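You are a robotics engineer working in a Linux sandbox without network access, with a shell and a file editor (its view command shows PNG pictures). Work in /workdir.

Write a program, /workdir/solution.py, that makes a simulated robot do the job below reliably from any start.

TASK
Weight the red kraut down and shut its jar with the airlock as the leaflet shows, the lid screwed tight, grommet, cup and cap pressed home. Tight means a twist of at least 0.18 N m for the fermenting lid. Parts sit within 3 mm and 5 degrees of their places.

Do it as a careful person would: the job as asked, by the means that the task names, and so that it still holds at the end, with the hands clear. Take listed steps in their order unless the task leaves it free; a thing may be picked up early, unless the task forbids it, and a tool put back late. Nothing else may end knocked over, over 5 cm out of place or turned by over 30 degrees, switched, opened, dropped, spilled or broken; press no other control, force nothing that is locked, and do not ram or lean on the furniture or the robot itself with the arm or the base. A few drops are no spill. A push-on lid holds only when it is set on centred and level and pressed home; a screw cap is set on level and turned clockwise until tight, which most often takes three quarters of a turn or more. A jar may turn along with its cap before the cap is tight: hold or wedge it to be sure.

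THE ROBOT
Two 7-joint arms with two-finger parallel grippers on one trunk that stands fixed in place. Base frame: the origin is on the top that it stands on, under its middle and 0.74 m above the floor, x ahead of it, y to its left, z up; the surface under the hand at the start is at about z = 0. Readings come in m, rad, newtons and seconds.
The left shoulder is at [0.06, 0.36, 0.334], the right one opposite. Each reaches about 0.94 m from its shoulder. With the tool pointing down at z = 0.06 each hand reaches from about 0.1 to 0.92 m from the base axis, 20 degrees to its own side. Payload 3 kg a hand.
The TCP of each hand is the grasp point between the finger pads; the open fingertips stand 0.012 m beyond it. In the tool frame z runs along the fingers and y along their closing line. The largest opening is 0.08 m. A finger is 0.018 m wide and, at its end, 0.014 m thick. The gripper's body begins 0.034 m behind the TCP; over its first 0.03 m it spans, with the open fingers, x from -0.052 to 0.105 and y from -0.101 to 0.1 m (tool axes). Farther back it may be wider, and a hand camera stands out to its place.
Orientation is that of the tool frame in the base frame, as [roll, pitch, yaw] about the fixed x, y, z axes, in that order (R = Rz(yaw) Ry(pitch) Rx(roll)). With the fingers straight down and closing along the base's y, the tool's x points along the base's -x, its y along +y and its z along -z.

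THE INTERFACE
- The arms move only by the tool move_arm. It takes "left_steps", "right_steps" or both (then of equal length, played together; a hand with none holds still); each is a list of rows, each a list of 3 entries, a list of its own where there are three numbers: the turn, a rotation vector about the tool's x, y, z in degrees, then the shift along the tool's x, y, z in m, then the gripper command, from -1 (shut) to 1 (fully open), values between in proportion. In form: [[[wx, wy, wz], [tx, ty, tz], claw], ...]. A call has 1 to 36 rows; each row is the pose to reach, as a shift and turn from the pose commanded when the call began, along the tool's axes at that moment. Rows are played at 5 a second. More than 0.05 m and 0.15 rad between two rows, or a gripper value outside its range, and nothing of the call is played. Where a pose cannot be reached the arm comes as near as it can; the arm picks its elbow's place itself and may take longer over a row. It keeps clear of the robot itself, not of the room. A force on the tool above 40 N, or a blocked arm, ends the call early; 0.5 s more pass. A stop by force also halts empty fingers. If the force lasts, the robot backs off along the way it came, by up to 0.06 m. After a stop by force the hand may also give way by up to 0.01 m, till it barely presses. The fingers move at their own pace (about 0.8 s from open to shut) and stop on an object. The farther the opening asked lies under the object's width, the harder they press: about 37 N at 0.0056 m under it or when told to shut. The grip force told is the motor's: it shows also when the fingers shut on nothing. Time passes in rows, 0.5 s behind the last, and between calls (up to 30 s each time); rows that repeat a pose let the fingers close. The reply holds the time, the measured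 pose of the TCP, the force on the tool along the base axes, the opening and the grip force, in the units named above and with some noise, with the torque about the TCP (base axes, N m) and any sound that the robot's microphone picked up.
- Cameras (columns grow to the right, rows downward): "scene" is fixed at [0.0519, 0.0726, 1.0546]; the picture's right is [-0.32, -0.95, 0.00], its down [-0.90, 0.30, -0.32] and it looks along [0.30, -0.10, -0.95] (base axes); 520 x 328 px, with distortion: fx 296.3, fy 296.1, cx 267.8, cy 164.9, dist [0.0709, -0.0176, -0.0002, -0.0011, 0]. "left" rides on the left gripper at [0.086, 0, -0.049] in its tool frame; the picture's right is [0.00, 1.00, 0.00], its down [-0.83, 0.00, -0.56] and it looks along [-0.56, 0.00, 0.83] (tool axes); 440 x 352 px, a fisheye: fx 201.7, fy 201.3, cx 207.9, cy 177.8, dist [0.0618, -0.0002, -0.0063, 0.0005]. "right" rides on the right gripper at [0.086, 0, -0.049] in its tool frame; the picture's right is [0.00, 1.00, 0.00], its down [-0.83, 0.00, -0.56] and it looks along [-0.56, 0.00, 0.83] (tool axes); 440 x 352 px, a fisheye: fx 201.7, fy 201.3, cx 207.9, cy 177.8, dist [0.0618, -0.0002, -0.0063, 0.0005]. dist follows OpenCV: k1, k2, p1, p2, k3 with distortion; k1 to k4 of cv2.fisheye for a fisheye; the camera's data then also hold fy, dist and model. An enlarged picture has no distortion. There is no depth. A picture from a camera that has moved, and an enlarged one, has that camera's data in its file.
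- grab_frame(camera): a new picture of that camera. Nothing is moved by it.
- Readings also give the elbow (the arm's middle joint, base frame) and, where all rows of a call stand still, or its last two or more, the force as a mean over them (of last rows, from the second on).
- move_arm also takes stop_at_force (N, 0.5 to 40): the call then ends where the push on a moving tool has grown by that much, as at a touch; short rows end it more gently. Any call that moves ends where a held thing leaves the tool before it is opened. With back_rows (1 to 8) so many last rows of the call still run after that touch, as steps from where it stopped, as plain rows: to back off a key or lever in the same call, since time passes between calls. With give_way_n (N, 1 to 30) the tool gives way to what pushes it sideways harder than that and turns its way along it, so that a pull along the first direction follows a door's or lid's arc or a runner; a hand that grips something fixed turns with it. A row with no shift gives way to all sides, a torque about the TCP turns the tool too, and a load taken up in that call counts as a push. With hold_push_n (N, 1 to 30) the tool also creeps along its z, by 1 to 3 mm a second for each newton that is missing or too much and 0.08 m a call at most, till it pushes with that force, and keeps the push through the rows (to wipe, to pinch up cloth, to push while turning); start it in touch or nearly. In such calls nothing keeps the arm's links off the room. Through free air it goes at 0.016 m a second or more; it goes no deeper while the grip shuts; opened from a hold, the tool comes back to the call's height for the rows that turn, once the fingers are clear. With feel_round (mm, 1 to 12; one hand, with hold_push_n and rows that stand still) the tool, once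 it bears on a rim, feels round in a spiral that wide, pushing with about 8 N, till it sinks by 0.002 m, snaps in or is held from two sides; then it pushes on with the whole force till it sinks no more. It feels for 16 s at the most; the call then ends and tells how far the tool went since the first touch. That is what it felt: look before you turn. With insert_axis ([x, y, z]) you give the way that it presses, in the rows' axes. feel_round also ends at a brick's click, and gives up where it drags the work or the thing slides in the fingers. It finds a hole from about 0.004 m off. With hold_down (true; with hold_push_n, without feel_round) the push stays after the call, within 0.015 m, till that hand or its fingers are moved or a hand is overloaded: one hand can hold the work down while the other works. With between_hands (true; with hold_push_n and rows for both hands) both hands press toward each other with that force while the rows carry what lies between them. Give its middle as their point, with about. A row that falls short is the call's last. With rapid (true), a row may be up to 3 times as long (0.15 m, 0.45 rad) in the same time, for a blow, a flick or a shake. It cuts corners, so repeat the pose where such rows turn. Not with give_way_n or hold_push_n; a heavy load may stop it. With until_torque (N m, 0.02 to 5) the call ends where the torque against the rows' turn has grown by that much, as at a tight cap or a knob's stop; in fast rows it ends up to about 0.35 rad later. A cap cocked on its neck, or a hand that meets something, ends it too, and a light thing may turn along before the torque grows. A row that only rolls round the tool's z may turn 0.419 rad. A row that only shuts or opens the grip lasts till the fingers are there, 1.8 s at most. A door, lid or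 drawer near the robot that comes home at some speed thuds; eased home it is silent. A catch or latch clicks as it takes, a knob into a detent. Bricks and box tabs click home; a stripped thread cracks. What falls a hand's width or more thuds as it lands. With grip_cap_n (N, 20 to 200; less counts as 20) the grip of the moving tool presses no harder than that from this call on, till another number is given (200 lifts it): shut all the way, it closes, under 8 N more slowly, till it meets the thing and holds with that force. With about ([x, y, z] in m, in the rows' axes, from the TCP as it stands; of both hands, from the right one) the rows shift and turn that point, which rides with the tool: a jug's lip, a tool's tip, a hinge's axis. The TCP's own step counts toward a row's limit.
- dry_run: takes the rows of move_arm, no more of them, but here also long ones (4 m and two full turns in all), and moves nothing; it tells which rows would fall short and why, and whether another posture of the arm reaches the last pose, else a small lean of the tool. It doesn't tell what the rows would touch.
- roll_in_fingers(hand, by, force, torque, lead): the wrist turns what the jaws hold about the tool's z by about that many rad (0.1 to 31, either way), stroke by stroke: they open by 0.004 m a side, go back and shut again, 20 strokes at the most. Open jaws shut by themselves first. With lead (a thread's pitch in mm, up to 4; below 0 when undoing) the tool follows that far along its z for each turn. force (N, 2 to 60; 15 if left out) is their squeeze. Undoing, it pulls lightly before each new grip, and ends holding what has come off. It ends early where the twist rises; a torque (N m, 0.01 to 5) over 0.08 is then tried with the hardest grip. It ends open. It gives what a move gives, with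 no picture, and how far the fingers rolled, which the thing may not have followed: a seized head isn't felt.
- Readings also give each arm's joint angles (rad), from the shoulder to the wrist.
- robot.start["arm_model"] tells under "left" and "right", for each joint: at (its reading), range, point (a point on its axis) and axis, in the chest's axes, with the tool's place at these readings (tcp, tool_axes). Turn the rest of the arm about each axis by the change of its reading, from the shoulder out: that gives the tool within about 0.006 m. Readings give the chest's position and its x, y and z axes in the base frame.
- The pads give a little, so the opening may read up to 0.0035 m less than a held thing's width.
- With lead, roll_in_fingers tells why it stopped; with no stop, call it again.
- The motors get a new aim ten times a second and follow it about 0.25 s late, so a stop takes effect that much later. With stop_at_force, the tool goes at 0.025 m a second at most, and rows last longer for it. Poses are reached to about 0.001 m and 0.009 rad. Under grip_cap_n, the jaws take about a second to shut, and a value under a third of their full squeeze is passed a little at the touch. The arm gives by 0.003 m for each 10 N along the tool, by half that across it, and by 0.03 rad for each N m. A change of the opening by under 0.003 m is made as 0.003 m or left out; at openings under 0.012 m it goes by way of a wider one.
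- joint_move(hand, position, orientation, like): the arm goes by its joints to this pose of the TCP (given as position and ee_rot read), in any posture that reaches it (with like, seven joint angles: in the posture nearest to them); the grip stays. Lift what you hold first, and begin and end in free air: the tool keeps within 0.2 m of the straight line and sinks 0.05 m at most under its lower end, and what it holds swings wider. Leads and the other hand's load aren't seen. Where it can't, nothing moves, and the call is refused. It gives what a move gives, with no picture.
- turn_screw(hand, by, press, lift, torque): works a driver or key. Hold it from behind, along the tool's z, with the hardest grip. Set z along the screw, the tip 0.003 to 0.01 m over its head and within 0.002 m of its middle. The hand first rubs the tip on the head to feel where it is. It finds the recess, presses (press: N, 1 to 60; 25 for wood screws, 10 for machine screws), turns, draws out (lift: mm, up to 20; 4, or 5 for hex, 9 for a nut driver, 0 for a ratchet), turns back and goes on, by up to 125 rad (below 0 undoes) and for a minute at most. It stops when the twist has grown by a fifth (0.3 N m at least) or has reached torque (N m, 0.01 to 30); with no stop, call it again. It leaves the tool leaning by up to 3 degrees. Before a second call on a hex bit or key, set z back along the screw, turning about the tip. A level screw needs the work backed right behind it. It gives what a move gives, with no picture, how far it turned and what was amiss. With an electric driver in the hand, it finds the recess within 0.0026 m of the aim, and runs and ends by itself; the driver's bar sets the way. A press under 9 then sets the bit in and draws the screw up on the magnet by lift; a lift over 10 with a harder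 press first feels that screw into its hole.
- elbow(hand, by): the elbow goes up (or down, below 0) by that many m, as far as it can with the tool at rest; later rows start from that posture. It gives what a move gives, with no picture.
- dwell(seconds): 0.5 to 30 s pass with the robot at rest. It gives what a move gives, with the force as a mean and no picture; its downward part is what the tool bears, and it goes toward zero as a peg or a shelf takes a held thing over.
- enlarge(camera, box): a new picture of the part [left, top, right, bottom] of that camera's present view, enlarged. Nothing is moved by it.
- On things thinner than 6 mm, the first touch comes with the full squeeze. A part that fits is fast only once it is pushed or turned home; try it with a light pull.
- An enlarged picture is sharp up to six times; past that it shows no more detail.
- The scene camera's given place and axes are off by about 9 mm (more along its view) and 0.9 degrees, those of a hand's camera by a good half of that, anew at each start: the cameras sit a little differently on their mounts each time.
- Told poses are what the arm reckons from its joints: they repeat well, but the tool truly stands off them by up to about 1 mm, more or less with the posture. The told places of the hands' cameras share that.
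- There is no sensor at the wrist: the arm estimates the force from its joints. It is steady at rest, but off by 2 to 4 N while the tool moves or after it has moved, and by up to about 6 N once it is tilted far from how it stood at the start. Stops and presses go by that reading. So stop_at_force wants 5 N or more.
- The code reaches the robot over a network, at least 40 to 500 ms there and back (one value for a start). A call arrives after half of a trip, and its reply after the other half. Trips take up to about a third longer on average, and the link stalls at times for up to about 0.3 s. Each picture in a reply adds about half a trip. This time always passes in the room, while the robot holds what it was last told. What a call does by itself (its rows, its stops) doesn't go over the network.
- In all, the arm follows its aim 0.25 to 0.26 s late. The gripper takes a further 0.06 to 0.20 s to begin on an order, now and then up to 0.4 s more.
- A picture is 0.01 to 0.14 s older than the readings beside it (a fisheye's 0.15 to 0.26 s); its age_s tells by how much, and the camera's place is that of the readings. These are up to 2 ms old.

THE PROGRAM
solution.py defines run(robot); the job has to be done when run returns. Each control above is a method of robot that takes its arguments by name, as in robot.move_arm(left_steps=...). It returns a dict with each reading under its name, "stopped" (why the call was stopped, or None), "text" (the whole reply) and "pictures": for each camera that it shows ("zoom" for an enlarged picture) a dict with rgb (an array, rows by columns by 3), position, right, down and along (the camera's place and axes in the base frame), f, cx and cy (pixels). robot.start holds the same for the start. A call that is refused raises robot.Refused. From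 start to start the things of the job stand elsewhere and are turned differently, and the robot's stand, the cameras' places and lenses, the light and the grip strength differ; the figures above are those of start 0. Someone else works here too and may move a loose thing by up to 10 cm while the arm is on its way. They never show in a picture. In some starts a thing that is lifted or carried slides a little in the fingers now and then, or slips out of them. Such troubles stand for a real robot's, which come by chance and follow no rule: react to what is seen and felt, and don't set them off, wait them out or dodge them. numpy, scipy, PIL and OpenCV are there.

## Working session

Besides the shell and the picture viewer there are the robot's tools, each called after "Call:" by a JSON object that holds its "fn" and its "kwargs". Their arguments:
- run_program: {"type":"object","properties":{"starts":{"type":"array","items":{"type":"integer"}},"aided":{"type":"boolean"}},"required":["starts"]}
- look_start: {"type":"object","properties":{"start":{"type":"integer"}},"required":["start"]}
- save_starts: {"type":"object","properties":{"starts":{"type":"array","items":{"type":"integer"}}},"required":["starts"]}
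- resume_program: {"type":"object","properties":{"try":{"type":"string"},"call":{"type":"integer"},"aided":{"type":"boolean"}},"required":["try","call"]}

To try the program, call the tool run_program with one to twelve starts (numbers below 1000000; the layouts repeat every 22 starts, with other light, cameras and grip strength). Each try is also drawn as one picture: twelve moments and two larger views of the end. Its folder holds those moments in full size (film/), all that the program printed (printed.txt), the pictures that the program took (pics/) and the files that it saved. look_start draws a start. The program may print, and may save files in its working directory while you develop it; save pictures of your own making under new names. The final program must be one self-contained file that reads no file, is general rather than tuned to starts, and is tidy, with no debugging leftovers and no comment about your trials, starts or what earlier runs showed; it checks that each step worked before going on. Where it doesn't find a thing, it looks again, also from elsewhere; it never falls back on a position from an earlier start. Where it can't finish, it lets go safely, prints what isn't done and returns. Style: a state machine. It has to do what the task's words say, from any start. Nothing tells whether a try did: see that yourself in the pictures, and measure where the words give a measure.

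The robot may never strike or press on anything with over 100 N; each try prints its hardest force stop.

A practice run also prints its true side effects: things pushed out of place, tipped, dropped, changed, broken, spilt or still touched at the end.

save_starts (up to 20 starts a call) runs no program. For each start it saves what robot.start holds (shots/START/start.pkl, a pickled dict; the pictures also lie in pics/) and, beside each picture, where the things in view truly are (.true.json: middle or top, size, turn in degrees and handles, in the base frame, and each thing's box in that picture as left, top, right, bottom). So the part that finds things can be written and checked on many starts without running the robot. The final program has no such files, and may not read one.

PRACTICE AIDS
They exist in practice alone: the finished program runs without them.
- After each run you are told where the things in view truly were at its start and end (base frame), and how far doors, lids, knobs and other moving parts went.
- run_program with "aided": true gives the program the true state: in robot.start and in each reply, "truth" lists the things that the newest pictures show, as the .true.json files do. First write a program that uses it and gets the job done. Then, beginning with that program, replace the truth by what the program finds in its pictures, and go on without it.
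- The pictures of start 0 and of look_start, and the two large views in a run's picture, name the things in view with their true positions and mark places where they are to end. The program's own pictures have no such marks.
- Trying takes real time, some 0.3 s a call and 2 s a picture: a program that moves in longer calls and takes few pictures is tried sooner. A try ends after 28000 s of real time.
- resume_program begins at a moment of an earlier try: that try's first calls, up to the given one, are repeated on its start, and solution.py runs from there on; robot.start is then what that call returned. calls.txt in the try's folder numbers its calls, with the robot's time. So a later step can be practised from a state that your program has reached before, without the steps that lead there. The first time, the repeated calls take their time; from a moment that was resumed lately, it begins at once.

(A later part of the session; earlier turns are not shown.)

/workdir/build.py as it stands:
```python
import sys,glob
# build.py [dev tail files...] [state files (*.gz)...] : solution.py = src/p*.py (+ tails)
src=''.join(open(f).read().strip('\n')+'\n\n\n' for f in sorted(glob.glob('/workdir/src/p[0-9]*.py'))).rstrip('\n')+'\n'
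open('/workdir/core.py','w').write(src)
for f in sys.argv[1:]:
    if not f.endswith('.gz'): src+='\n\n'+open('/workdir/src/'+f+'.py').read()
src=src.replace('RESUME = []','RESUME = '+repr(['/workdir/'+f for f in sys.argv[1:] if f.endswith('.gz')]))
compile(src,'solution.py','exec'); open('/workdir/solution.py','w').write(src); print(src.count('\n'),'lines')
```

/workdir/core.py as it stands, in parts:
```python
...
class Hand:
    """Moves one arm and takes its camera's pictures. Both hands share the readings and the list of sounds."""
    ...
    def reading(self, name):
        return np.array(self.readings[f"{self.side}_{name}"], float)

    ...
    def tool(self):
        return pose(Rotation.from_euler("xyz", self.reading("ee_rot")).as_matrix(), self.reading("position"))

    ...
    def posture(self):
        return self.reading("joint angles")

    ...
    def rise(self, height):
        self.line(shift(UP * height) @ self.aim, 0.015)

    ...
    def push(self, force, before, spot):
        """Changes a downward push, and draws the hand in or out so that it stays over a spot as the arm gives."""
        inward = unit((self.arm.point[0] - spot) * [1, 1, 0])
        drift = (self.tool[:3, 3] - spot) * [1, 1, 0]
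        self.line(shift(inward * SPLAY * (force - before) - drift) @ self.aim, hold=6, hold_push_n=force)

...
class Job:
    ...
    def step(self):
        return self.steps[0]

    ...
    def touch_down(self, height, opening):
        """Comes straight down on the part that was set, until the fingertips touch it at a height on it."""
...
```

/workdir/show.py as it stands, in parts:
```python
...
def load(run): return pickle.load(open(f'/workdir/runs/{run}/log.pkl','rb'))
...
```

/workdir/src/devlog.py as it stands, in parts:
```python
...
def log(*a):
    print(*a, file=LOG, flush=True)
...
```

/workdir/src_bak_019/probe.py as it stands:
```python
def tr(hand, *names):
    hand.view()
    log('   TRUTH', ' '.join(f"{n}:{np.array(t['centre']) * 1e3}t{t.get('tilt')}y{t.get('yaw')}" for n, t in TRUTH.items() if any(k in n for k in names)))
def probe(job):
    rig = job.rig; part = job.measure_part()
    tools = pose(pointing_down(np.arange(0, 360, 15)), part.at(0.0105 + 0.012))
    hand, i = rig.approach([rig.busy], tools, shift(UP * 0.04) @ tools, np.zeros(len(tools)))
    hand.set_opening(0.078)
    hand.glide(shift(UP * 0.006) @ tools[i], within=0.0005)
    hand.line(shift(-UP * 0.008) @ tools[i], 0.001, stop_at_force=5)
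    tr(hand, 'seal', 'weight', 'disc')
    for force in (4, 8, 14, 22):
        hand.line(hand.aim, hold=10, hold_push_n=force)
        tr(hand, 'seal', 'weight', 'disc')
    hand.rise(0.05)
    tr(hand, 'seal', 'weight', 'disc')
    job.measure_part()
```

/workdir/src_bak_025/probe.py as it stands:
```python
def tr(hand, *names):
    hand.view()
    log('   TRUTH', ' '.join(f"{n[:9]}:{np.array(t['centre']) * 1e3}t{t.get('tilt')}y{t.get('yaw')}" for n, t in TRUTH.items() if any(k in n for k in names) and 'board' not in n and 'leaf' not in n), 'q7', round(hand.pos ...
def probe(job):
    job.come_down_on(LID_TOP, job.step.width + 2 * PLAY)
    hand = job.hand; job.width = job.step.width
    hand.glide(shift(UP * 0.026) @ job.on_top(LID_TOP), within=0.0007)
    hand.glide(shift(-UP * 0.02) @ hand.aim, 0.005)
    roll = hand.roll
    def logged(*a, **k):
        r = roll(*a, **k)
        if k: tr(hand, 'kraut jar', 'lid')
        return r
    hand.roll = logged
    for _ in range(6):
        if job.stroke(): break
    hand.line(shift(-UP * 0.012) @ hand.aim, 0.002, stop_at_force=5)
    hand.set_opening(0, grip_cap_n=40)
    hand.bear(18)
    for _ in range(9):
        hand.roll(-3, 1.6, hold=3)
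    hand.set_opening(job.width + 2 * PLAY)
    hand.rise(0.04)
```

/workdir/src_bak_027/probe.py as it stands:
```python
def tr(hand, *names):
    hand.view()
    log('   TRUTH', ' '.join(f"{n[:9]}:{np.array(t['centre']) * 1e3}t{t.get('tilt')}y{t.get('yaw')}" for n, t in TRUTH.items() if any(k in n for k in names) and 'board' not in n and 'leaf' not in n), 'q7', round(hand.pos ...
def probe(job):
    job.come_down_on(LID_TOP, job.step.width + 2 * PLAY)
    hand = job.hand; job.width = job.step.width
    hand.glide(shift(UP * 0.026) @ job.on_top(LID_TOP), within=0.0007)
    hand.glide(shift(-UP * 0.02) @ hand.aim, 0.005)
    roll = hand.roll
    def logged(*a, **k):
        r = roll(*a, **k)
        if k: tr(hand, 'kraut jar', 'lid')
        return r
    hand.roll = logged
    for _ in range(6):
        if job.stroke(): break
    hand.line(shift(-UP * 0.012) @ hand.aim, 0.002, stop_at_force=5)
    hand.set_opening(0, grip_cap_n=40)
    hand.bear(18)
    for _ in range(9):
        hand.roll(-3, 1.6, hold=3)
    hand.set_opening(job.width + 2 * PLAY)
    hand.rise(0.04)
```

```bash
cd /workdir && for r in 043_start50 043_start44; do echo "--- $r"; n=$(grep -n -i -E "40 N|above|overload|force on the tool (was|passed|exceed)|crack|smash|break|crash" runs/$r/log.txt | grep -v "above seat" | head -3 | cut -d: -f1 | head -1); echo line $n; sed -n "$((n-22)),$((n+6))p" runs/$r/log.txt | ./sq 330; done
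```

```text
--- 043_start50
line 148
 #165 t249 r move 1r [-2.3 -0.5 -0.1] [ 0.4 -0.2 8.1] c0 -> [238.3 -45. 139.8] F[-0.5 0.6 0. ] Tz-0.05 w7.6 g18 
 #167 t252 r move 1r [ 0.5 -0.4 -0.1] c0 -> [238.9 -45.5 139.6] F[-1.1 0.2 0.8] Tz-0.08 w7.6 g18 
 #169 t254 r move 2r [-0. 0. -0.1] [-0.5 0.2 4. ] c0 stop_at_force=7 -> [239. -45.5 135.9] F[0.1 0. 2.3] Tz-0.07 w7.6 g18 
 LETGO above seat 8.3 off jar [0. 0.] tilt 0.2 lean 3
 #170 t256 r move 3r c15 grip_cap_n=200 -> [239. -45.6 135.8] F[ 0. -0.1 2.4] Tz-0.08 w14.4 g0 
 #171 t258 r move 4r [ 0. 0. -25.] c15 -> [239.6 -45.3 161. ] F[ 0.1 -0.8 -2. ] Tz-0.02 w14.4 g0 
 #172 t259 r move 4r [ -0.2 2.5 -59.9] c15 -> [239.7 -45.3 220.8] F[ 0.3 1.2 -1.8] Tz-0.10 w14.4 g0 
 #173 t261 r move 3r c80 -> [239.7 -45.2 220.8] F[ 0.2 1.4 -1.6] Tz-0.11 w80.0 g0 
== check seal cpu32 
 #174 t264 r join -> [236. -56. 209.7] F[0.6 0.6 0.8] Tz-0.05 w80.0 g0 
 #178 t270 r join -> [217. -49.8 213.4] F[ 1.7 -0.7 -0.6] Tz0.08 w80.0 g0 
 #179 t273 r join -> [206.6 -50.5 215.5] F[-0.2 -0.9 -1.6] Tz-0.06 w80.0 g0 
 F27 measure seal v[43, 45] foot [202.6 -66.7 120.8] tilt 0.8 moved [ 1. -0.1 6.5] 0.8deg q0.92 o0.88 err [0.5 0.3 0.1] tilt 1 
 F28 measure jar v[44, 46] foot [202.2 -66.9 1.3] tilt 0.2 moved [ 0.6 -0.3 1.3] 0.2deg q0.63 o0.09 err [0.5 0. 1.3] tilt 0 
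 SITS seal True above seat 6.8 off jar [0.4 0.2] tilt 0.8
== press seal cpu33 
 #183 t279 r join -> [202.4 -67.1 193.3] F[-0.8 1.6 0.2] Tz0.04 w80.0 g0 
 F29 measure seal v[47] foot [202. -66.6 120.6] tilt 0.7 moved [-0.5 0.1 -0.2] 0.1deg q0.86 o0.93 err [-0. 0.3 -0.1] tilt 1 
 #187 t283 r move 3r c80 -> [202.4 -67.1 193.2] F[-1.1 1.6 0.2] Tz0.04 w80.0 g0 
 #188 t284 r move 2r [-0.3 0.4 44. ] c80 -> [201.9 -66.8 149.2] F[ 0.7 -0.6 0. ] Tz0.05 w80.0 g0 
 #190 t288 r move 10r [ 0. -0. 14.] c80 stop_at_force=6 -> [202.1 -65.8 141.1] F[ 0. 0.8 -0.4] Tz0.12 w80.0 g0 TOUCH r9
 #191 t290 r move 7r [0.5 0.7 0. ] c80 hold_push_n=10 -> [202. -66.4 137.8] F[1.5 1. 8.7] Tz0.19 w80.0 g0 
 #192 t291 r move 7r [-0. 0.3 0. ] c80 hold_push_n=18 -> [206.9 -56.5 143.4] F[ 1.5 -1.4 -0.5] Tz-0.16 w80.0 g0 heard: crash, thud, thud | stopped in row 2 (right hand): the force on the tool passed its limit at 464 N 
 #193 t293 r move 7r [ 6. 9.5 -0.3] c80 hold_push_n=26 -> [204.4 -61.9 112.3] F[-0.6 0.1 0.8] Tz0.08 w80.0 g0 
 FELT -24.2
 #194 t296 r move 7r [ 1.5 2.9 -0.1] c80 hold_push_n=13.0 -> [203.6 -63.5 90. ] F[-0.1 0.7 1.1] Tz0.00 w80.0 g0 
 #195 t298 r move 7r [ 0.6 1.5 -0.1] c80 hold_push_n=2 -> [203. -65.1 88. ] F[ 1. 1.1 -0.1] Tz0.09 w80.0 g0 
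 #196 t299 r move 3r [ -0.1 -1.7 -40. ] c80 -> [202.7 -65.6 128. ] F[ 0.4 -0.9 -0.6] Tz-0.10 w80.0 g0 
 #197 t301 r move 3r c80 -> [202.9 -65.6 127.8] F[ 0.4 -0.8 -0.6] Tz-0.11 w80.0 g0 
--- 043_start44
line 155
 #175 t209 r move 4r [ 0. 0. -25.] c15 -> [244.5 -20.5 160.6] F[ 1.4 -1. -1.4] Tz-0.01 w14.8 g0 
 #176 t211 r move 5r [ -0.2 1.1 -60. ] c15 -> [244.2 -20.5 221.5] F[ 1.2 -1. -1.7] Tz-0.01 w14.8 g0 
 #177 t212 r move 3r c80 -> [244.2 -20.5 221.3] F[ 1.2 -1. -1.7] Tz-0.01 w80.1 g0 
== check seal cpu33 
 #178 t215 r join -> [229.9 -25. 209.8] F[ 1.7 -0.1 0.3] Tz-0.15 w80.1 g0 
 #182 t220 r join -> [223.9 -21.6 208.9] F[ 1.4 -0.6 -0.5] Tz-0.03 w80.1 g0 
 #183 t223 r join -> [217.1 -15.8 212. ] F[ 1.5 -0.8 -0.3] Tz-0.02 w80.1 g0 
 F26 measure seal v[43, 45] foot [202.2 -31.4 119.3] tilt 3.2 moved [-0.5 -0.1 5.3] 3.2deg q0.82 o0.88 err [-0.1 0.5 1.6] tilt 3 
 F27 measure jar v[44, 46] foot [203.5 -31.5 1.3] tilt 0.2 moved [ 0.8 -0.2 1.3] 0.2deg q0.52 o0.06 err [0.5 1.3 1.3] tilt 0 
 SITS seal True above seat 5.3 off jar [-1.3 0.1] tilt 3.2
== press seal cpu34 
 #187 t227 r join -> [207.1 -22. 202.4] F[ 1.8 -0.4 -0.4] Tz-0.02 w80.1 g0 
 #188 t229 r join -> [201.5 -31.8 191.7] F[1.2 0.1 0.7] Tz-0.02 w80.1 g0 
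 F28 measure seal v[47] foot [202.2 -31.2 118.7] tilt 3.1 moved [-0. 0.2 -0.6] 0.1deg q0.93 o0.93 err [-0.1 0.7 1. ] tilt 3 
 #192 t231 r move 3r c80 -> [201.5 -31.7 191.6] F[ 1.3 -0.2 0.7] Tz0.00 w80.1 g0 
 #193 t232 r move 2r [-0.2 -0. 44. ] c80 -> [201.6 -31.1 147.8] F[ 0.9 -0.4 0.4] Tz0.02 w80.1 g0 
 #195 t236 r move 10r [-0. -0. 14.] c80 stop_at_force=6 -> [201.8 -31.3 139.3] F[ 0.7 -0.5 1.2] Tz0.03 w80.1 g0 TOUCH r8
 #196 t237 r move 7r [0.6 0.5 0. ] c80 hold_push_n=10 -> [201.8 -31.3 137.2] F[ 0.9 -0.9 10.8] Tz0.02 w79.8 g0 
 #197 t239 r move 7r [ 0.6 0.5 -0. ] c80 hold_push_n=18 -> [201.8 -31.3 137.1] F[-0.2 -3.7 17.8] Tz0.02 w79.8 g0 
 #198 t241 r move 7r [ 0.6 0.5 -0. ] c80 hold_push_n=26 -> [201.8 -31.3 137.1] F[ 0.6 -3.8 26. ] Tz0.03 w79.8 g0 
 FELT 0.6
 #199 t243 r move 7r [-1. -0.8 0. ] c80 hold_push_n=13.0 -> [201.8 -31.3 137.1] F[ 0.6 -2.5 14.8] Tz0.04 w79.8 g0 
 #200 t245 r move 7r [-0.9 -0.7 0. ] c80 hold_push_n=2 -> [205.4 -20.4 149. ] F[ 0.4 -0.4 -0.5] Tz0.03 w80.1 g0 stopped in row 4 (right hand): the force on the tool passed its limit at 288 N 
 #201 t246 r move 3r [ -2.1 -2.4 -39.9] c80 -> [205.5 -20.7 189.3] F[ 0.3 -0.7 -1.4] Tz-0.02 w80.1 g0 
 #202 t247 r move 3r c80 -> [205.4 -20.8 188.8] F[ 0.4 -0.7 -1.3] Tz-0.03 w80.1 g0 
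== check seal cpu34 
 #203 t248 r join -> [197.9 -11.3 198.1] F[ 0.2 -0.5 0.4] Tz-0.04 w80.1 g0 
 #204 t250 r join -> [195.8 -3.7 214.6] F[ 0.9 -0.7 -0.8] Tz-0.13 w80.1 g0 
 #208 t254 r join -> [198.2 -7.7 213.3] F[ 1.2 -0.3 0.3] Tz0.00 w80.1 g0 
```

View /workdir/runs/043_start50/film.png

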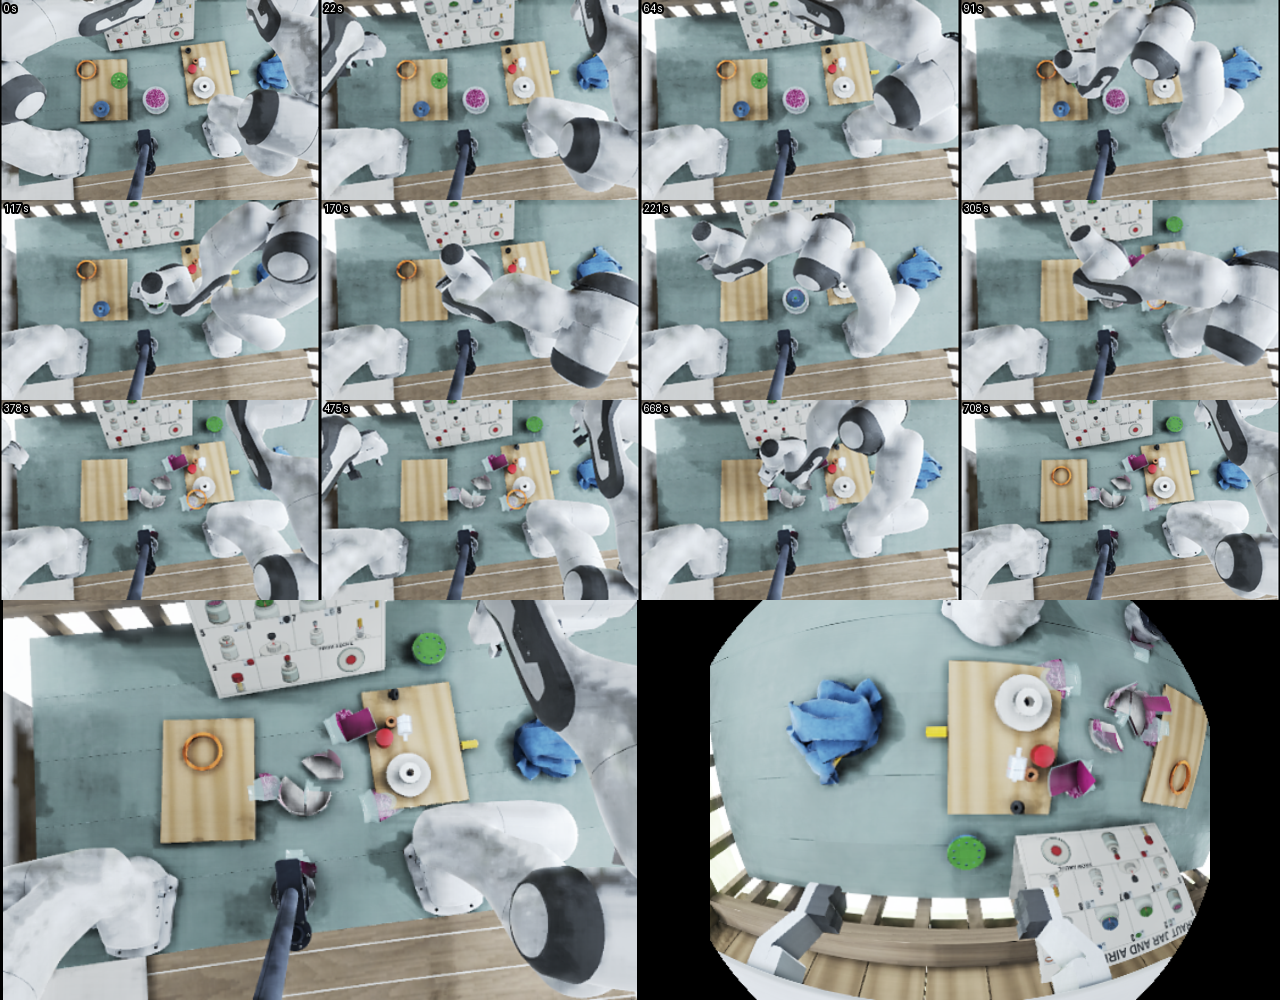

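```bash
cd /workdir && grep -E "^  #(183|187|188|189|19[0-9]|20[0-4]) " runs/043_start50/log.txt | grep join | cut -c1-400; echo; grep -E "^  #(187|188|203|204) " runs/043_start44/log.txt | cut -c1-400; grep -E "^  #192 " runs/043_start50/log.txt;  grep -E "^  #200 " runs/043_start44/log.txt; sed -n 188,196p runs/043_start50/calls.txt; ls runs/043_start50 runs/043_start44; cat src/probe.py | head -80; python3 - <<'E'
import pickle,numpy as np
np.set_printoptions(precision=3,suppress=True)
for r,n in (('043_start50',0),('043_start44',0)):
    L=pickle.load(open(f'runs/{r}/log.pkl','rb'))
    for i,h in enumerate(L['hops']):
        if 22<i<48 and h[3] is not None: print(i,h[0],h[1],h[3])
E
```

```text
  #183 t279 r join position=[0.202, -0.067, 0.193] -> [202.4 -67.1 193.3] F[-0.8  1.6  0.2] Tz0.04 w80.0 g0 dq 0.00 q[ 0.4 -0.6  0.9  2.9  0.7  0.8 -1.5] 
  #198 t304 r join position=[0.236, -0.056, 0.216] -> [236.1 -55.6 216.2] F[ 0.1  0.7 -1.5] Tz0.18 w80.0 g0 dq 0.01 q[ 0.5 -0.2  0.4  2.6  0.3  1.2  0.3] 
  #202 t310 r join position=[0.218, -0.05, 0.219] -> [217.3 -50.2 219.5] F[ 1.1 -0.1 -1.2] Tz0.03 w80.0 g0 dq 0.03 q[ 0.6 -0.3  0.5  2.7  0.3  1.  -1.4] 
  #203 t313 r join position=[0.207, -0.051, 0.222] -> [206.1 -50.6 222.1] F[ 1.2 -0.4 -0.7] Tz0.07 w80.0 g0 dq 0.05 q[ 0.6 -0.5  0.5  2.8  0.3  0.9 -3.1] 

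  #187 t227 r join position=[0.207, -0.022, 0.202] -> [207.1 -22.  202.4] F[ 1.8 -0.4 -0.4] Tz-0.02 w80.1 g0 dq 0.01 q[ 0.7 -0.3  0.5  2.8  0.3  0.7 -1.9] 
  #188 t229 r join position=[0.202, -0.032, 0.192] -> [201.5 -31.8 191.7] F[1.2 0.1 0.7] Tz-0.02 w80.1 g0 dq 0.01 q[ 0.6 -0.4  0.6  2.8  0.3  0.7 -0.9] 
  #203 t248 r join position=[0.198, -0.011, 0.198] -> [197.9 -11.3 198.1] F[ 0.2 -0.5  0.4] Tz-0.04 w80.1 g0 dq 0.00 q[ 0.7 -0.3  0.5  2.7  0.1  0.8 -0.6] 
  #204 t250 r join position=[0.196, -0.004, 0.215] -> [195.8  -3.7 214.6] F[ 0.9 -0.7 -0.8] Tz-0.13 w80.1 g0 dq 0.03 q[ 0.8 -0.1  0.5  2.5 -0.2  1.1 -0.4] 
  #192 t291 r move 7r [0. 0. 0.] [-0.   0.3  0. ] c80 hold_push_n=18 -> [206.9 -56.5 143.4] F[ 1.5 -1.4 -0.5] Tz-0.16 w80.0 g0 heard: crash, thud, thud | stopped in row 2 (right hand): the force on the tool passed its limit at 464 N (the readings are from after the stop); the commanded pose is now the measured one
  #200 t245 r move 7r [0. 0. 0.] [-0.9 -0.7  0. ] c80 hold_push_n=2 -> [205.4 -20.4 149. ] F[ 0.4 -0.4 -0.5] Tz0.03 w80.1 g0 stopped in row 4 (right hand): the force on the tool passed its limit at 288 N (the readings are from after the stop); the commanded pose is now the measured one
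188 285.2 s dwell
189 287.8 s move_arm
190 290.0 s move_arm
191 291.2 s move_arm
192 293.4 s move_arm
193 295.6 s move_arm
194 297.8 s move_arm
195 299.2 s move_arm
196 300.6 s move_arm
runs/043_start44:
calls.txt
film
film.png
log.pkl
log.txt
pics
printed.txt
solution.py
state_101.gz
state_114.gz
state_132.gz
state_141.gz
state_148.gz
state_161.gz
state_177.gz
state_186.gz
state_202.gz
state_212.gz
state_220.gz
state_236.gz
state_253.gz
state_262.gz
state_326.gz
state_335.gz
state_344.gz
state_367.gz
state_376.gz
state_39.gz
state_390.gz
state_406.gz
state_417.gz
state_436.gz
state_448.gz
state_457.gz
state_47.gz
state_473.gz
state_490.gz
state_499.gz
state_521.gz
state_531.gz
state_540.gz
state_556.gz
state_577.gz
state_589.gz
state_597.gz
state_60.gz
state_611.gz
state_618.gz
state_632.gz
state_649.gz
state_658.gz
state_675.gz
state_82.gz
state_93.gz

runs/043_start50:
calls.txt
film
film.png
log.pkl
log.txt
pics
printed.txt
solution.py
state_110.gz
state_126.gz
state_134.gz
state_142.gz
state_155.gz
state_173.gz
state_182.gz
state_197.gz
state_208.gz
state_214.gz
state_219.gz
state_224.gz
state_238.gz
state_239.gz
state_240.gz
state_241.gz
state_255.gz
state_256.gz
state_257.gz
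state_258.gz
state_278.gz
state_303.gz
state_316.gz
state_319.gz
state_328.gz
state_351.gz
state_359.gz
state_367.gz
state_380.gz
state_383.gz
state_386.gz
state_40.gz
state_48.gz
state_61.gz
state_80.gz
state_90.gz
state_97.gz
def tr(hand):
    hand.view()
    log('   TRUTH', ' '.join(f"{n[-7:]}:{np.array(t['centre']) * 1e3}t{t.get('tilt')}" for n, t in TRUTH.items() if any(k in n for k in ('cap', 'cup', 'grommet', 'bell', 'lid'))))
def listen(hand, s=1.5):
    hand.rest(s); log(f"      rest z{hand.tool[2,3]*1e3:.1f} F{hand.reading('force')}")
def sync(hand):
    hand.rest(); hand.aim = hand.tool
def lift(job, height):
    hand = job.hand; job.width = job.step.width; sync(hand)
    hand.set_opening(job.width + PLAY)
    goal = pose(hand.aim[:3, :3], job.part.at(0.014) + UP * PAD_MIDDLE)
    hand.glide(shift(UP * 0.03) @ goal, within=0.0005)
    hand.line(shift(-UP * 0.03) @ hand.aim, 0.005, stop_at_force=8)
    hand.set_opening(0, grip_cap_n=20); listen(hand, 0.5)
    r = hand.line(shift(UP * height) @ hand.aim, 0.001, stop_at_force=5); listen(hand, 0.5); tr(hand)
    hand.line(shift(-UP * (height + 0.002)) @ hand.aim, 0.002, stop_at_force=6)
    hand.set_opening(job.width + PLAY); hand.rise(0.04); tr(hand)
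def push(job, forces, **k):
    hand = job.hand
    job.touch_down(*job.step.press)
    for f in forces:
        hand.line(hand.aim, hold=8, hold_push_n=f, **k); listen(hand, 2)
    tr(hand)
    hand.line(shift(UP * 0.016) @ hand.aim, 0.001)
    hand.rise(0.03); log(hand.sounds); tr(hand)
def sweep(hand, way, steps, force):
    for d in steps:
        hand.line(shift(way * d * MM) @ hand.aim, hold=5, hold_push_n=force)
def ease(job, up):
    hand = job.hand; job.width = job.step.width; height, opening = job.step.press
    hand.rise(0.004)
    hand.set_opening(job.width + PLAY)
    hand.line(shift(-UP * 0.014) @ hand.aim, 0.003)
    hand.set_opening(0, grip_cap_n=20)
    hand.line(shift(UP * 0.002) @ hand.aim, 0.001, hold=2)
    hand.line(shift(UP * (up - 0.002)) @ hand.aim, 0.002, hold=2); tr(hand)
    if up > 0.004: hand.line(shift(-UP * (up - 0.003)) @ hand.aim, 0.002)
    hand.set_opening(job.width + PLAY)
    hand.rise(0.03)
def unsnap(job):
    hand = job.hand; job.width = job.step.width; n = len(hand.sounds)
    hand.rise(0.004)
    hand.set_opening(job.width + PLAY)
    hand.line(shift(-UP * 0.018) @ hand.aim, 0.003)
    hand.set_opening(0, grip_cap_n=40); z = hand.tool[2, 3]; top = 0
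    for i in range(9):
        hand.line(shift(UP * (0.002 if i == 0 else 0.001)) @ hand.aim, 0.001, hold=2)
        top = min(top, hand.reading('force')[2])
        if hand.sounds[n:] or hand.tool[2, 3] - z > 0.002: break
    hand.view(); g = TRUTH['rubber grommet']['centre'][2]; c = TRUTH['airlock cup']['centre'][2]
    log(f"RES pull {top:.1f} {hand.sounds[n:]} rose {(hand.tool[2, 3] - z) * 1e3:.1f} grommet {g} cup {c} cap {TRUTH['airlock cap']['centre'][2]}")
    hand.line(shift(UP * (z + 0.002 - hand.tool[2, 3])) @ hand.aim, 0.002)
    hand.set_opening(job.width + PLAY, grip_cap_n=200)
    hand.rise(0.03)
    return g < 0.1495 and c < 0.1745
def grab(job, force=40):
    hand = job.hand; job.width = job.step.width
    hand.rise(0.004); hand.set_opening(job.width + PLAY)
    hand.line(shift(-UP * 0.018) @ hand.aim, 0.003); hand.set_opening(0, grip_cap_n=force)
def drop(job):
    hand = job.hand
    hand.set_opening(job.width + PLAY, grip_cap_n=200); hand.rise(0.035); sync(hand); job.touch_down(*job.step.press)
def res(hand, name, n):
    log('RES', name, hand.tool[:3, 3] * 1e3, hand.reading('force'), hand.sounds[n:])
def probe(job):
    hand = job.hand; sync(hand); job.touch_down(*job.step.press); n0 = len(hand.sounds)
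    for i in range(16):
        n = len(hand.sounds); force = (14, 22, 14, 12)[i % 4]
        grab(job, 20); hand.line(shift(UP * 0.002) @ hand.aim, 0.001)
        hand.set_opening(job.width + PLAY, grip_cap_n=200); hand.rise(0.022); hand.set_opening(0.016)
        hand.line(shift(-UP * 0.012) @ hand.aim, 0.003 if i % 8 < 4 else 0.0015, stop_at_force=6); p = hand.tool[:3, 3] * 1e3
        hand.line(hand.aim, hold=8, hold_push_n=force); listen(hand, 2); res(hand, f'{force} {p}', n)
        hand.line(hand.aim, hold=8, hold_push_n=3)
        if hand.sounds[n:] == ['snap']:
            unsnap(job); sync(hand); job.touch_down(*job.step.press); spot = hand.tool[:3, 3]; before = 2
            for f in (8, 11, 14, 17, 20, 23):
                n = len(hand.sounds); hand.push(f, before, spot); before = f; res(hand, f'    ramp {f}', n)
            hand.push(3, before, spot)
    hand.rise(0.04)
23 right [0.635 0.325 0.565 2.129 0.36  0.824 1.187] [ 0.78   0.436  0.522  2.154 -0.361  0.639 -0.017]
24 right [ 0.78   0.436  0.522  2.154 -0.36   0.639 -0.016] [ 0.813  0.478  0.503  2.131 -0.389  0.621  0.021]
25 right [ 0.813  0.48   0.503  2.133 -0.391  0.621  0.021] [ 0.049 -0.26   1.002  2.698  0.375  0.62   0.202]
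26 right [ 0.435 -0.656  0.798  2.89   0.625  0.841  0.145] [ 0.536 -0.154  0.428  2.576  0.265  1.127  0.255]
27 right [ 0.534 -0.155  0.429  2.576  0.265  1.126  0.255] [ 0.66  -0.33   0.565  2.723  0.019  0.915 -0.663]
28 right [ 0.66  -0.33   0.565  2.723  0.019  0.915 -0.661] [0.637 0.133 0.478 2.231 0.155 0.857 0.431]
29 right [0.637 0.133 0.478 2.231 0.155 0.857 0.431] [0.62  0.593 0.38  1.737 0.311 0.805 1.508]
30 right [0.62  0.592 0.382 1.738 0.311 0.803 1.506] [ 0.75   0.724  0.353  1.644 -0.319  0.826  0.449]
31 right [ 0.75   0.724  0.353  1.644 -0.318  0.826  0.45 ] [ 0.73   0.702  0.316  1.724 -0.291  0.764  0.84 ]
32 right [ 0.735  0.7    0.309  1.728 -0.284  0.763  0.834] [ 0.859 -0.194  0.417  2.796  0.141  0.531 -0.942]
33 right [ 0.799 -0.384  0.262  2.772  0.175  0.785 -1.176] [ 0.562 -0.18   0.398  2.562  0.264  1.169  0.264]
34 right [ 0.564 -0.18   0.398  2.562  0.264  1.168  0.262] [ 0.576 -0.323  0.485  2.676  0.311  1.021 -1.405]
35 right [ 0.576 -0.323  0.485  2.676  0.311  1.021 -1.405] [ 0.625 -0.461  0.531  2.798  0.34   0.859 -3.068]
36 right [ 0.625 -0.459  0.531  2.798  0.34   0.859 -3.067] [ 0.351 -0.634  0.902  2.89   0.693  0.812 -1.47 ]
37 right [ 0.255 -0.335  1.07   2.941  0.698  0.419 -1.449] [ 0.543 -0.195  0.417  2.553  0.269  1.189  0.258]
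38 right [ 0.541 -0.195  0.417  2.555  0.269  1.189  0.257] [ 0.597 -0.333  0.459  2.67   0.302  1.038 -1.403]
39 right [ 0.597 -0.333  0.459  2.67   0.302  1.038 -1.403] [ 0.634 -0.475  0.52   2.789  0.332  0.883 -3.056]
40 right [ 0.635 -0.599  0.473  2.709  0.316  1.086 -3.061] [ 0.653 -0.447  0.435  2.58   0.208  1.244 -1.557]
41 right [ 0.653 -0.447  0.435  2.58   0.208  1.244 -1.557] [ 0.635 -0.302  0.435  2.449  0.113  1.412 -0.068]
42 right [ 0.634 -0.367  0.41   2.344  0.115  1.578 -0.086] [ 0.637 -0.309  0.489  2.449  0.047  1.398 -0.255]
43 right [ 0.641 -0.38   0.463  2.349  0.054  1.559 -0.283] [ 0.901 -0.408  0.403  2.571 -0.176  1.251 -0.771]
44 right [ 0.904 -0.482  0.382  2.471 -0.159  1.412 -0.827] [ 0.175 -0.482 -0.077  2.543  0.014  1.463  0.115]
45 right [ 0.175 -0.482 -0.077  2.543  0.014  1.463  0.115] [ 0.414 -0.684  0.358  2.651  0.457  1.477  0.545]
46 right [ 0.414 -0.684  0.358  2.651  0.457  1.477  0.545] [ 0.045 -0.365 -0.164  2.423 -0.094  1.463 -0.066]
47 right [ 0.045 -0.365 -0.164  2.423 -0.094  1.463 -0.066] [-0.052 -0.731 -0.077  2.599 -0.293  1.391 -1.082]
23 right [0.77  0.702 0.3   1.511 0.302 0.881 1.595] [ 0.852  0.829  0.333  1.429 -0.309  0.935  0.216]
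24 right [ 0.852  0.831  0.333  1.426 -0.307  0.937  0.218] [ 0.888  0.885  0.295  1.354 -0.278  0.937  0.195]
25 right [ 0.89   0.885  0.293  1.351 -0.276  0.939  0.195] [ 0.613  0.887  0.674  1.578 -0.394  1.035  0.051]
26 right [ 0.613  0.887  0.674  1.578 -0.394  1.035  0.051] [ 0.351  0.866  1.03   1.803 -0.478  1.126 -0.113]
27 right [ 0.351  0.866  1.03   1.803 -0.478  1.126 -0.113] [-0.426  1.005  1.716  2.677 -1.169  1.134 -0.414]
28 right [-0.761  1.082  1.854  2.726 -1.114  1.236 -0.658] [-0.185  0.339  1.501  2.262 -0.312  1.335 -0.113]
29 right [-0.185  0.339  1.501  2.262 -0.312  1.335 -0.113] [ 0.304 -0.141  0.679  2.545  0.412  1.089  0.438]
30 right [ 0.304 -0.14   0.681  2.545  0.41   1.089  0.438] [ 0.49  -0.25   0.728  2.621  0.08   0.956 -0.442]
31 right [ 0.49  -0.25   0.728  2.62   0.082  0.956 -0.44 ] [0.517 0.433 0.394 1.951 0.349 0.892 1.173]
32 right [0.517 0.433 0.396 1.953 0.349 0.89  1.171] [ 0.59   0.496  0.417  2.063 -0.333  0.646  0.182]
33 right [ 0.59   0.496  0.417  2.061 -0.332  0.646  0.185] [ 0.565  0.504  0.372  2.089 -0.312  0.593  0.63 ]
34 right [ 0.571  0.504  0.365  2.089 -0.307  0.593  0.625] [ 0.792 -0.185  0.499  2.779  0.182  0.538 -0.707]
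35 right [ 0.723 -0.326  0.363  2.716  0.194  0.752 -0.911] [ 0.675 -0.141  0.304  2.536  0.36   1.114  0.49 ]
36 right [ 0.675 -0.141  0.304  2.536  0.36   1.114  0.487] [ 0.744 -0.216  0.318  2.616  0.276  0.963 -1.227]
37 right [ 0.744 -0.216  0.318  2.616  0.276  0.963 -1.227] [ 0.768 -0.295  0.379  2.697  0.19   0.812 -2.937]
38 right [ 0.768 -0.295  0.379  2.697  0.19   0.813 -2.937] [ 0.702 -0.339  0.483  2.763  0.271  0.738 -1.932]
39 right [ 0.702 -0.339  0.483  2.763  0.271  0.738 -1.932] [ 0.63  -0.384  0.599  2.827  0.347  0.665 -0.911]
40 right [ 0.649 -0.358  0.592  2.84   0.351  0.562 -0.941] [ 0.731 -0.255  0.485  2.683  0.145  0.827 -0.63 ]
41 right [ 0.731 -0.255  0.485  2.683  0.145  0.827 -0.63 ] [ 0.805 -0.12   0.496  2.485 -0.183  1.143 -0.442]
42 right [ 0.805 -0.12   0.494  2.485 -0.182  1.143 -0.443] [ 0.777 -0.216  0.459  2.588  0.003  0.988 -1.812]
43 right [ 0.777 -0.216  0.459  2.588  0.003  0.988 -1.812] [ 0.761 -0.309  0.41   2.691  0.182  0.831 -3.171]
44 right [ 0.761 -0.309  0.41   2.69   0.182  0.831 -3.17 ] [ 0.572 -0.325  0.297  2.74   0.131  0.977 -1.597]
45 right [ 0.572 -0.325  0.297  2.74   0.131  0.977 -1.597] [ 0.41  -0.34   0.155  2.793  0.068  1.122 -0.021]
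46 right [ 0.41  -0.34   0.155  2.793  0.068  1.122 -0.023] [ 0.564 -0.026 -0.087  2.717  0.129  0.974  0.117]
47 right [ 0.564 -0.03  -0.087  2.719  0.129  0.972  0.117] [ 0.026 -0.618 -0.229  2.478 -0.166  1.531 -0.12 ]
```

```bash
cd /workdir && cp src/probe.py src/probe_cap.py && cat > src/probe.py <<'E'
_call2 = Hand.call
def call2(self, control, **k):
    r = _call2(self, control, **k)
    if control in ('move_arm', 'dwell'):
        log('        q', self.posture.round(3).tolist(), 'elbow', self.reading('elbow').round(4).tolist(), 'rot', self.reading('ee_rot').round(3).tolist(), 'T', self.reading('torque').round(2).tolist())
    return r
Hand.call = call2
def probe(job):
    hand = job.hand
    log(hand.arm.low.round(3).tolist(), hand.arm.high.round(3).tolist())
    job.touch_down(*job.step.press)
    spot, force = hand.tool[:3, 3], 2
    for f in (10, 18, 26, 13, 2) * 4:
        hand.push(f, force, spot); force = f
        if abs(hand.tool[:3, 3] - spot).max() > 0.008: break
    hand.rise(0.04)
E
python3 build.py devlog probe runs/043_start50/state_182.gz runs/043_start44/state_186.gz; grep -n "SEAL" src/p1_things.py src/p6_steps.py; sed -n 1,30p runs/043_start50/calls.txt | head -3
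```

```text
2082 lines
src/p1_things.py:98:SEAL = Shape("seal", "orange", [(39, 0), (42, 0), (42, 8), (46.9, 8), (46.9, 10.5), (39, 10.5), (39, 0)])
src/p1_things.py:109:PARTS = (DISC, WEIGHT, SEAL, LID, GROMMET, CUP, BELL, CAP)
src/p6_steps.py:91:    Step(SEAL, JAR, 114, [(0, 10.5, 7.9)], aside=43, drop=8, proud=9, press=(10.5, 80)),
1 1.7 s move_arm
2 3.0 s move_arm
3 5.0 s move_arm
```

Call:
{"fn": "resume_program", "kwargs": {"try": "043_start50", "call": 182, "aided": true}}

```text
start 50: the program ran to its end; ended at 279 s after 0 calls; force stops 0; side effects: none; picture: runs/044_start50/film.png
truly, at the start (base frame, m): kraut jar middle [0.202, -0.067, 0.061], turned 83.0 degrees; packing disc middle [0.328, 0.098, 0.025], turned 67.0 degrees; pickling weight middle [0.199, 0.193, 0.024], turned -76.0 degrees; jar seal middle [0.399, 0.247, 0.015], turned 179.0 degrees; airlock bell middle [0.3, -0.462, 0.009], turned -179.0 degrees; fermenting lid middle [0.24, -0.3, 0.03], turned -90.0 degrees; rubber grommet middle [0.432, -0.252, 0.02], turned 28.0 degrees; airlock cup middle [0.356, -0.31, 0.028], turned -154.0 degrees; airlock cap middle [0.337, -0.258, 0.023], turned 1.0 degrees; kraut jar leaflet middle [0.587, -0.077, 0.133], turned -88.0 degrees; blue t-shirt middle [0.285, -0.666, 0.028], its own corners (two of the hem, then the upper outer ends) [[0.222, -0.648, 0.002], [0.251, -0.735, 0.002], [0.281, -0.762, 0.001], [0.241, -0.584, 0.001]], the middle of its top edge [0.385, -0.687, 0.002], 20% lying open; kraut jar parts board middle [0.315, -0.33, 0.015], turned -90.0 degrees; kraut jar parts board middle [0.294, 0.174, 0.005], turned -95.0 degrees
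truly, at the end (base frame, m): kraut jar middle [0.202, -0.067, 0.061], turned 83.0 degrees; packing disc middle [0.202, -0.067, 0.103], turned 120.0 degrees; pickling weight middle [0.202, -0.067, 0.106], turned -135.0 degrees; jar seal middle [0.202, -0.067, 0.125], turned -84.0 degrees; airlock bell middle [0.3, -0.462, 0.009], turned -179.0 degrees; fermenting lid middle [0.24, -0.3, 0.03], turned -90.0 degrees; rubber grommet middle [0.432, -0.252, 0.02], turned 28.0 degrees; airlock cup middle [0.356, -0.31, 0.028], turned -154.0 degrees; airlock cap middle [0.337, -0.258, 0.023], turned 1.0 degrees; kraut jar parts board middle [0.294, 0.174, 0.005], turned -95.0 degrees; kraut jar parts board middle [0.315, -0.33, 0.015], turned -90.0 degrees; kraut jar leaflet middle [0.587, -0.077, 0.133], turned -88.0 degrees
Traceback (most recent call last):
  File "solution.py", line 2056, in run
    path = next(p for p in RESUME if abs(restore(robot, p)[0].rig.readings['clock'] - robot.start['clock']) < 3)
StopIteration

calls 186 cpu 0
```

```bash
cd /workdir && sed -n 178,186p runs/043_start50/calls.txt; grep -E "^  #(17[0-9]|18[0-9]) " runs/043_start50/log.txt | cut -c1-40;  sed -n 184,190p runs/043_start44/calls.txt; grep -E "^  #(18[0-9]) " runs/043_start44/log.txt | cut -c1-40
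```

```text
178 273.2 s joint_move
179 274.5 s dwell
180 274.8 s enlarge
181 275.3 s enlarge
182 279.2 s joint_move
183 279.5 s dry_run
184 280.8 s dwell
185 281.1 s enlarge
186 282.7 s move_arm
  #170 t256 r move 3r [0. 0. 0.] [0. 0. 
  #171 t258 r move 4r [0. 0. 0.] [  0.  
  #172 t259 r move 4r [0. 0. 0.] [ -0.2 
  #173 t261 r move 3r [0. 0. 0.] [0. 0. 
  #174 t264 r join position=[0.236, -0.0
  #178 t270 r join position=[0.217, -0.0
  #179 t273 r join position=[0.207, -0.0
  #183 t279 r join position=[0.202, -0.0
  #187 t283 r move 3r [-0. -0.  0.] [0. 
  #188 t284 r move 2r [-0. -0.  0.] [-0.
184 223.8 s dwell
185 223.8 s enlarge
186 223.9 s enlarge
187 226.7 s joint_move
188 228.8 s joint_move
189 228.9 s dry_run
190 229.9 s dwell
  #182 t220 r join position=[0.224, -0.0
  #183 t223 r join position=[0.217, -0.0
  #187 t227 r join position=[0.207, -0.0
  #188 t229 r join position=[0.202, -0.0
```

Call:
{"fn": "resume_program", "kwargs": {"try": "043_start50", "call": 181, "aided": true}}

```text
start 50: the program ran to its end; ended at 307 s after 17 calls; force stops 1, the hardest at 306 N; side effects: none; picture: runs/045_start50/film.png
truly, at the start (base frame, m): kraut jar middle [0.202, -0.067, 0.061], turned 83.0 degrees; packing disc middle [0.328, 0.098, 0.025], turned 67.0 degrees; pickling weight middle [0.199, 0.193, 0.024], turned -76.0 degrees; jar seal middle [0.399, 0.247, 0.015], turned 179.0 degrees; airlock bell middle [0.3, -0.462, 0.009], turned -179.0 degrees; fermenting lid middle [0.24, -0.3, 0.03], turned -90.0 degrees; rubber grommet middle [0.432, -0.252, 0.02], turned 28.0 degrees; airlock cup middle [0.356, -0.31, 0.028], turned -154.0 degrees; airlock cap middle [0.337, -0.258, 0.023], turned 1.0 degrees; kraut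 jar leaflet middle [0.587, -0.077, 0.133], turned -88.0 degrees; blue t-shirt middle [0.285, -0.666, 0.028], its own corners (two of the hem, then the upper outer ends) [[0.222, -0.648, 0.002], [0.251, -0.735, 0.002], [0.281, -0.762, 0.001], [0.241, -0.584, 0.001]], the middle of its top edge [0.385, -0.687, 0.002], 20% lying open; kraut jar parts board middle [0.315, -0.33, 0.015], turned -90.0 degrees; kraut jar parts board middle [0.294, 0.174, 0.005], turned -95.0 degrees
truly, at the end (base frame, m): kraut jar middle [0.211, -0.064, 0.061], turned 80.0 degrees; packing disc middle [0.213, -0.063, 0.103], turned 119.0 degrees; pickling weight middle [0.213, -0.063, 0.106], turned -137.0 degrees; jar seal middle [0.21, -0.064, 0.119], turned -86.0 degrees; airlock bell middle [0.3, -0.462, 0.009], turned -179.0 degrees; fermenting lid middle [0.24, -0.3, 0.03], turned -90.0 degrees; rubber grommet middle [0.432, -0.252, 0.02], turned 28.0 degrees; airlock cup middle [0.356, -0.31, 0.028], turned -154.0 degrees; airlock cap middle [0.337, -0.258, 0.023], turned 1.0 degrees; kraut jar parts board middle [0.294, 0.174, 0.005], turned -95.0 degrees; kraut jar parts board middle [0.315, -0.33, 0.015], turned -90.0 degrees; kraut jar leaflet middle [0.587, -0.077, 0.133], turned -88.0 degrees
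calls 199 cpu 0
```

```bash
cd /workdir && cat runs/045_start50/log.txt | ./sq 260
```

```text
[-2.2, -1.728, -1.9, 0.105, -2.4, 0.08, -3.648] [2.2, 1.728, 1.9, 3.037, 2.4, 3.124, 2.077]
 #183 t279 r join -> [202.2 -66.8 193.7] F[0.3 1.1 0.4] Tz-0.06 w80.0 g0 
 q [0.351, -0.637, 0.902, 2.89, 0.703, 0.813, -1.475] elbow [-0.1, -0.3497, 0.6188] rot [-3.141, 0.004, -1.047] T [-0.11, -0.02, -0.06]
 F0 measure seal v[0] foot [202. -66.9 120.1] tilt 0.9 moved [-0.5 -0.2 -0.8] 0.3deg q0.88 o0.91 err [-0. 0. 0.3] tilt 1 
 #187 t282 r move 3r c80 -> [202.2 -66.9 193.6] F[0.3 1.1 0.2] Tz-0.07 w80.0 g0 
 q [0.351, -0.637, 0.902, 2.89, 0.703, 0.813, -1.475] elbow [-0.1, -0.3497, 0.6188] rot [-3.141, 0.004, -1.047] T [-0.1, -0.03, -0.07]
 #188 t284 r move 2r [-0. 0.6 44. ] c80 -> [202.3 -67.2 149.3] F[ 0. -0.2 -0.2] Tz0.06 w80.0 g0 
 q [0.288, -0.452, 1.009, 2.915, 0.717, 0.602, -1.47] elbow [-0.0539, -0.3209, 0.637] rot [-3.141, 0.004, -1.047] T [0.11, -0.08, 0.06]
 q [0.29, -0.454, 1.007, 2.916, 0.719, 0.602, -1.471] elbow [-0.0551, -0.3211, 0.637] rot [-3.141, 0.004, -1.047] T [0.11, -0.09, 0.05]
 #190 t287 r move 10r [ 0. -0. 14.] c80 stop_at_force=6 -> [202.1 -66.8 141.3] F[1.2 0.7 2. ] Tz0.12 w80.0 g0 TOUCH r8
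 q [0.269, -0.412, 1.031, 2.918, 0.712, 0.559, -1.464] elbow [-0.0428, -0.3149, 0.641] rot [-3.141, 0.004, -1.047] T [-0.1, -0.01, 0.12]
 #191 t290 r move 7r [0.4 0.7 0. ] c80 hold_push_n=10 -> [201.9 -67.2 139.4] F[-0.8 1.6 8.7] Tz0.15 w80.0 g0 
 q [0.267, -0.403, 1.035, 2.92, 0.712, 0.546, -1.464] elbow [-0.041, -0.314, 0.641] rot [-3.14, 0.005, -1.047] T [-0.1, -0.11, 0.15]
 #192 t292 r move 7r [ 0.2 0.3 -0. ] c80 hold_push_n=18 -> [201.6 -66.8 136.7] F[-1.6 -1.9 16.8] Tz0.02 w80.0 g0 
 q [0.26, -0.389, 1.044, 2.92, 0.707, 0.532, -1.459] elbow [-0.037, -0.312, 0.6421] rot [-3.141, 0.004, -1.047] T [-0.17, 0.14, 0.02]
 #193 t294 r move 7r [ 0.7 0.2 -0. ] c80 hold_push_n=26 -> [201.6 -66.8 136.7] F[-3.1 -2.2 26. ] Tz0.00 w80.0 g0 
 q [0.262, -0.387, 1.042, 2.92, 0.707, 0.532, -1.461] elbow [-0.037, -0.312, 0.6421] rot [-3.141, 0.005, -1.047] T [-0.2, 0.2, 0.0]
 #194 t296 r move 7r [-0.5 -1.5 0. ] c80 hold_push_n=13 -> [201.6 -66.8 136.7] F[-4.2 1. 10.7] Tz-0.03 w80.0 g0 
 q [0.262, -0.387, 1.04, 2.92, 0.705, 0.532, -1.459] elbow [-0.0361, -0.3122, 0.6421] rot [-3.141, 0.005, -1.047] T [-0.12, 0.15, -0.03]
 #195 t299 r move 7r [-0.4 -1.3 0. ] c80 hold_push_n=2 -> [206.4 -59.8 142. ] F[-0.3 0. -1.1] Tz0.04 w80.0 g0 stopped in row 7 (right hand): the force on the tool passed its limit at 306 N 
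 q [0.257, -0.389, 1.038, 2.908, 0.691, 0.525, -1.457] elbow [-0.0372, -0.3121, 0.642] rot [-3.12, 0.007, -1.037] T [-0.14, -0.16, 0.04]
 #196 t301 r move 7r [ 4.3 7.9 -0.2] c80 hold_push_n=10 -> [202. -67.2 134.9] F[-2.3 -2.6 10.6] Tz0.02 w79.2 g0 
 q [0.281, -0.38, 1.042, 2.939, 0.719, 0.476, -1.463] elbow [-0.035, -0.313, 0.6429] rot [-3.107, 0.007, -1.04] T [0.06, -0.41, 0.02]
 #197 t303 r move 7r [ 0.2 0.4 -0. ] c80 hold_push_n=18 -> [201.9 -67.2 134.1] F[-2.7 -2.4 17.4] Tz-0.02 w79.6 g0 
 q [0.286, -0.377, 1.045, 2.944, 0.726, 0.457, -1.459] elbow [-0.035, -0.3141, 0.643] rot [-3.095, 0.007, -1.042] T [0.06, -0.81, -0.02]
 #198 t305 r move 7r [ 0.2 0.3 -0. ] c80 hold_push_n=26 -> [202.7 -66.2 133.2] F[-5.5 -8.1 27.4] Tz-0.08 w78.8 g0 
 q [0.286, -0.37, 1.056, 2.95, 0.73, 0.426, -1.454] elbow [-0.033, -0.313, 0.643] rot [-3.077, 0.007, -1.042] T [0.43, -1.35, -0.08]
 #199 t307 r move 3r [ -0.3 -2.6 -39.9] c80 -> [202.7 -67.2 164.9] F[-0.2 -0.7 -1.2] Tz-0.08 w80.0 g0 
 q [0.353, -0.517, 0.941, 2.923, 0.71, 0.644, -1.471] elbow [-0.07, -0.3371, 0.6331] rot [-3.121, 0.009, -1.038] T [0.06, -0.21, -0.08]
cpu0
```

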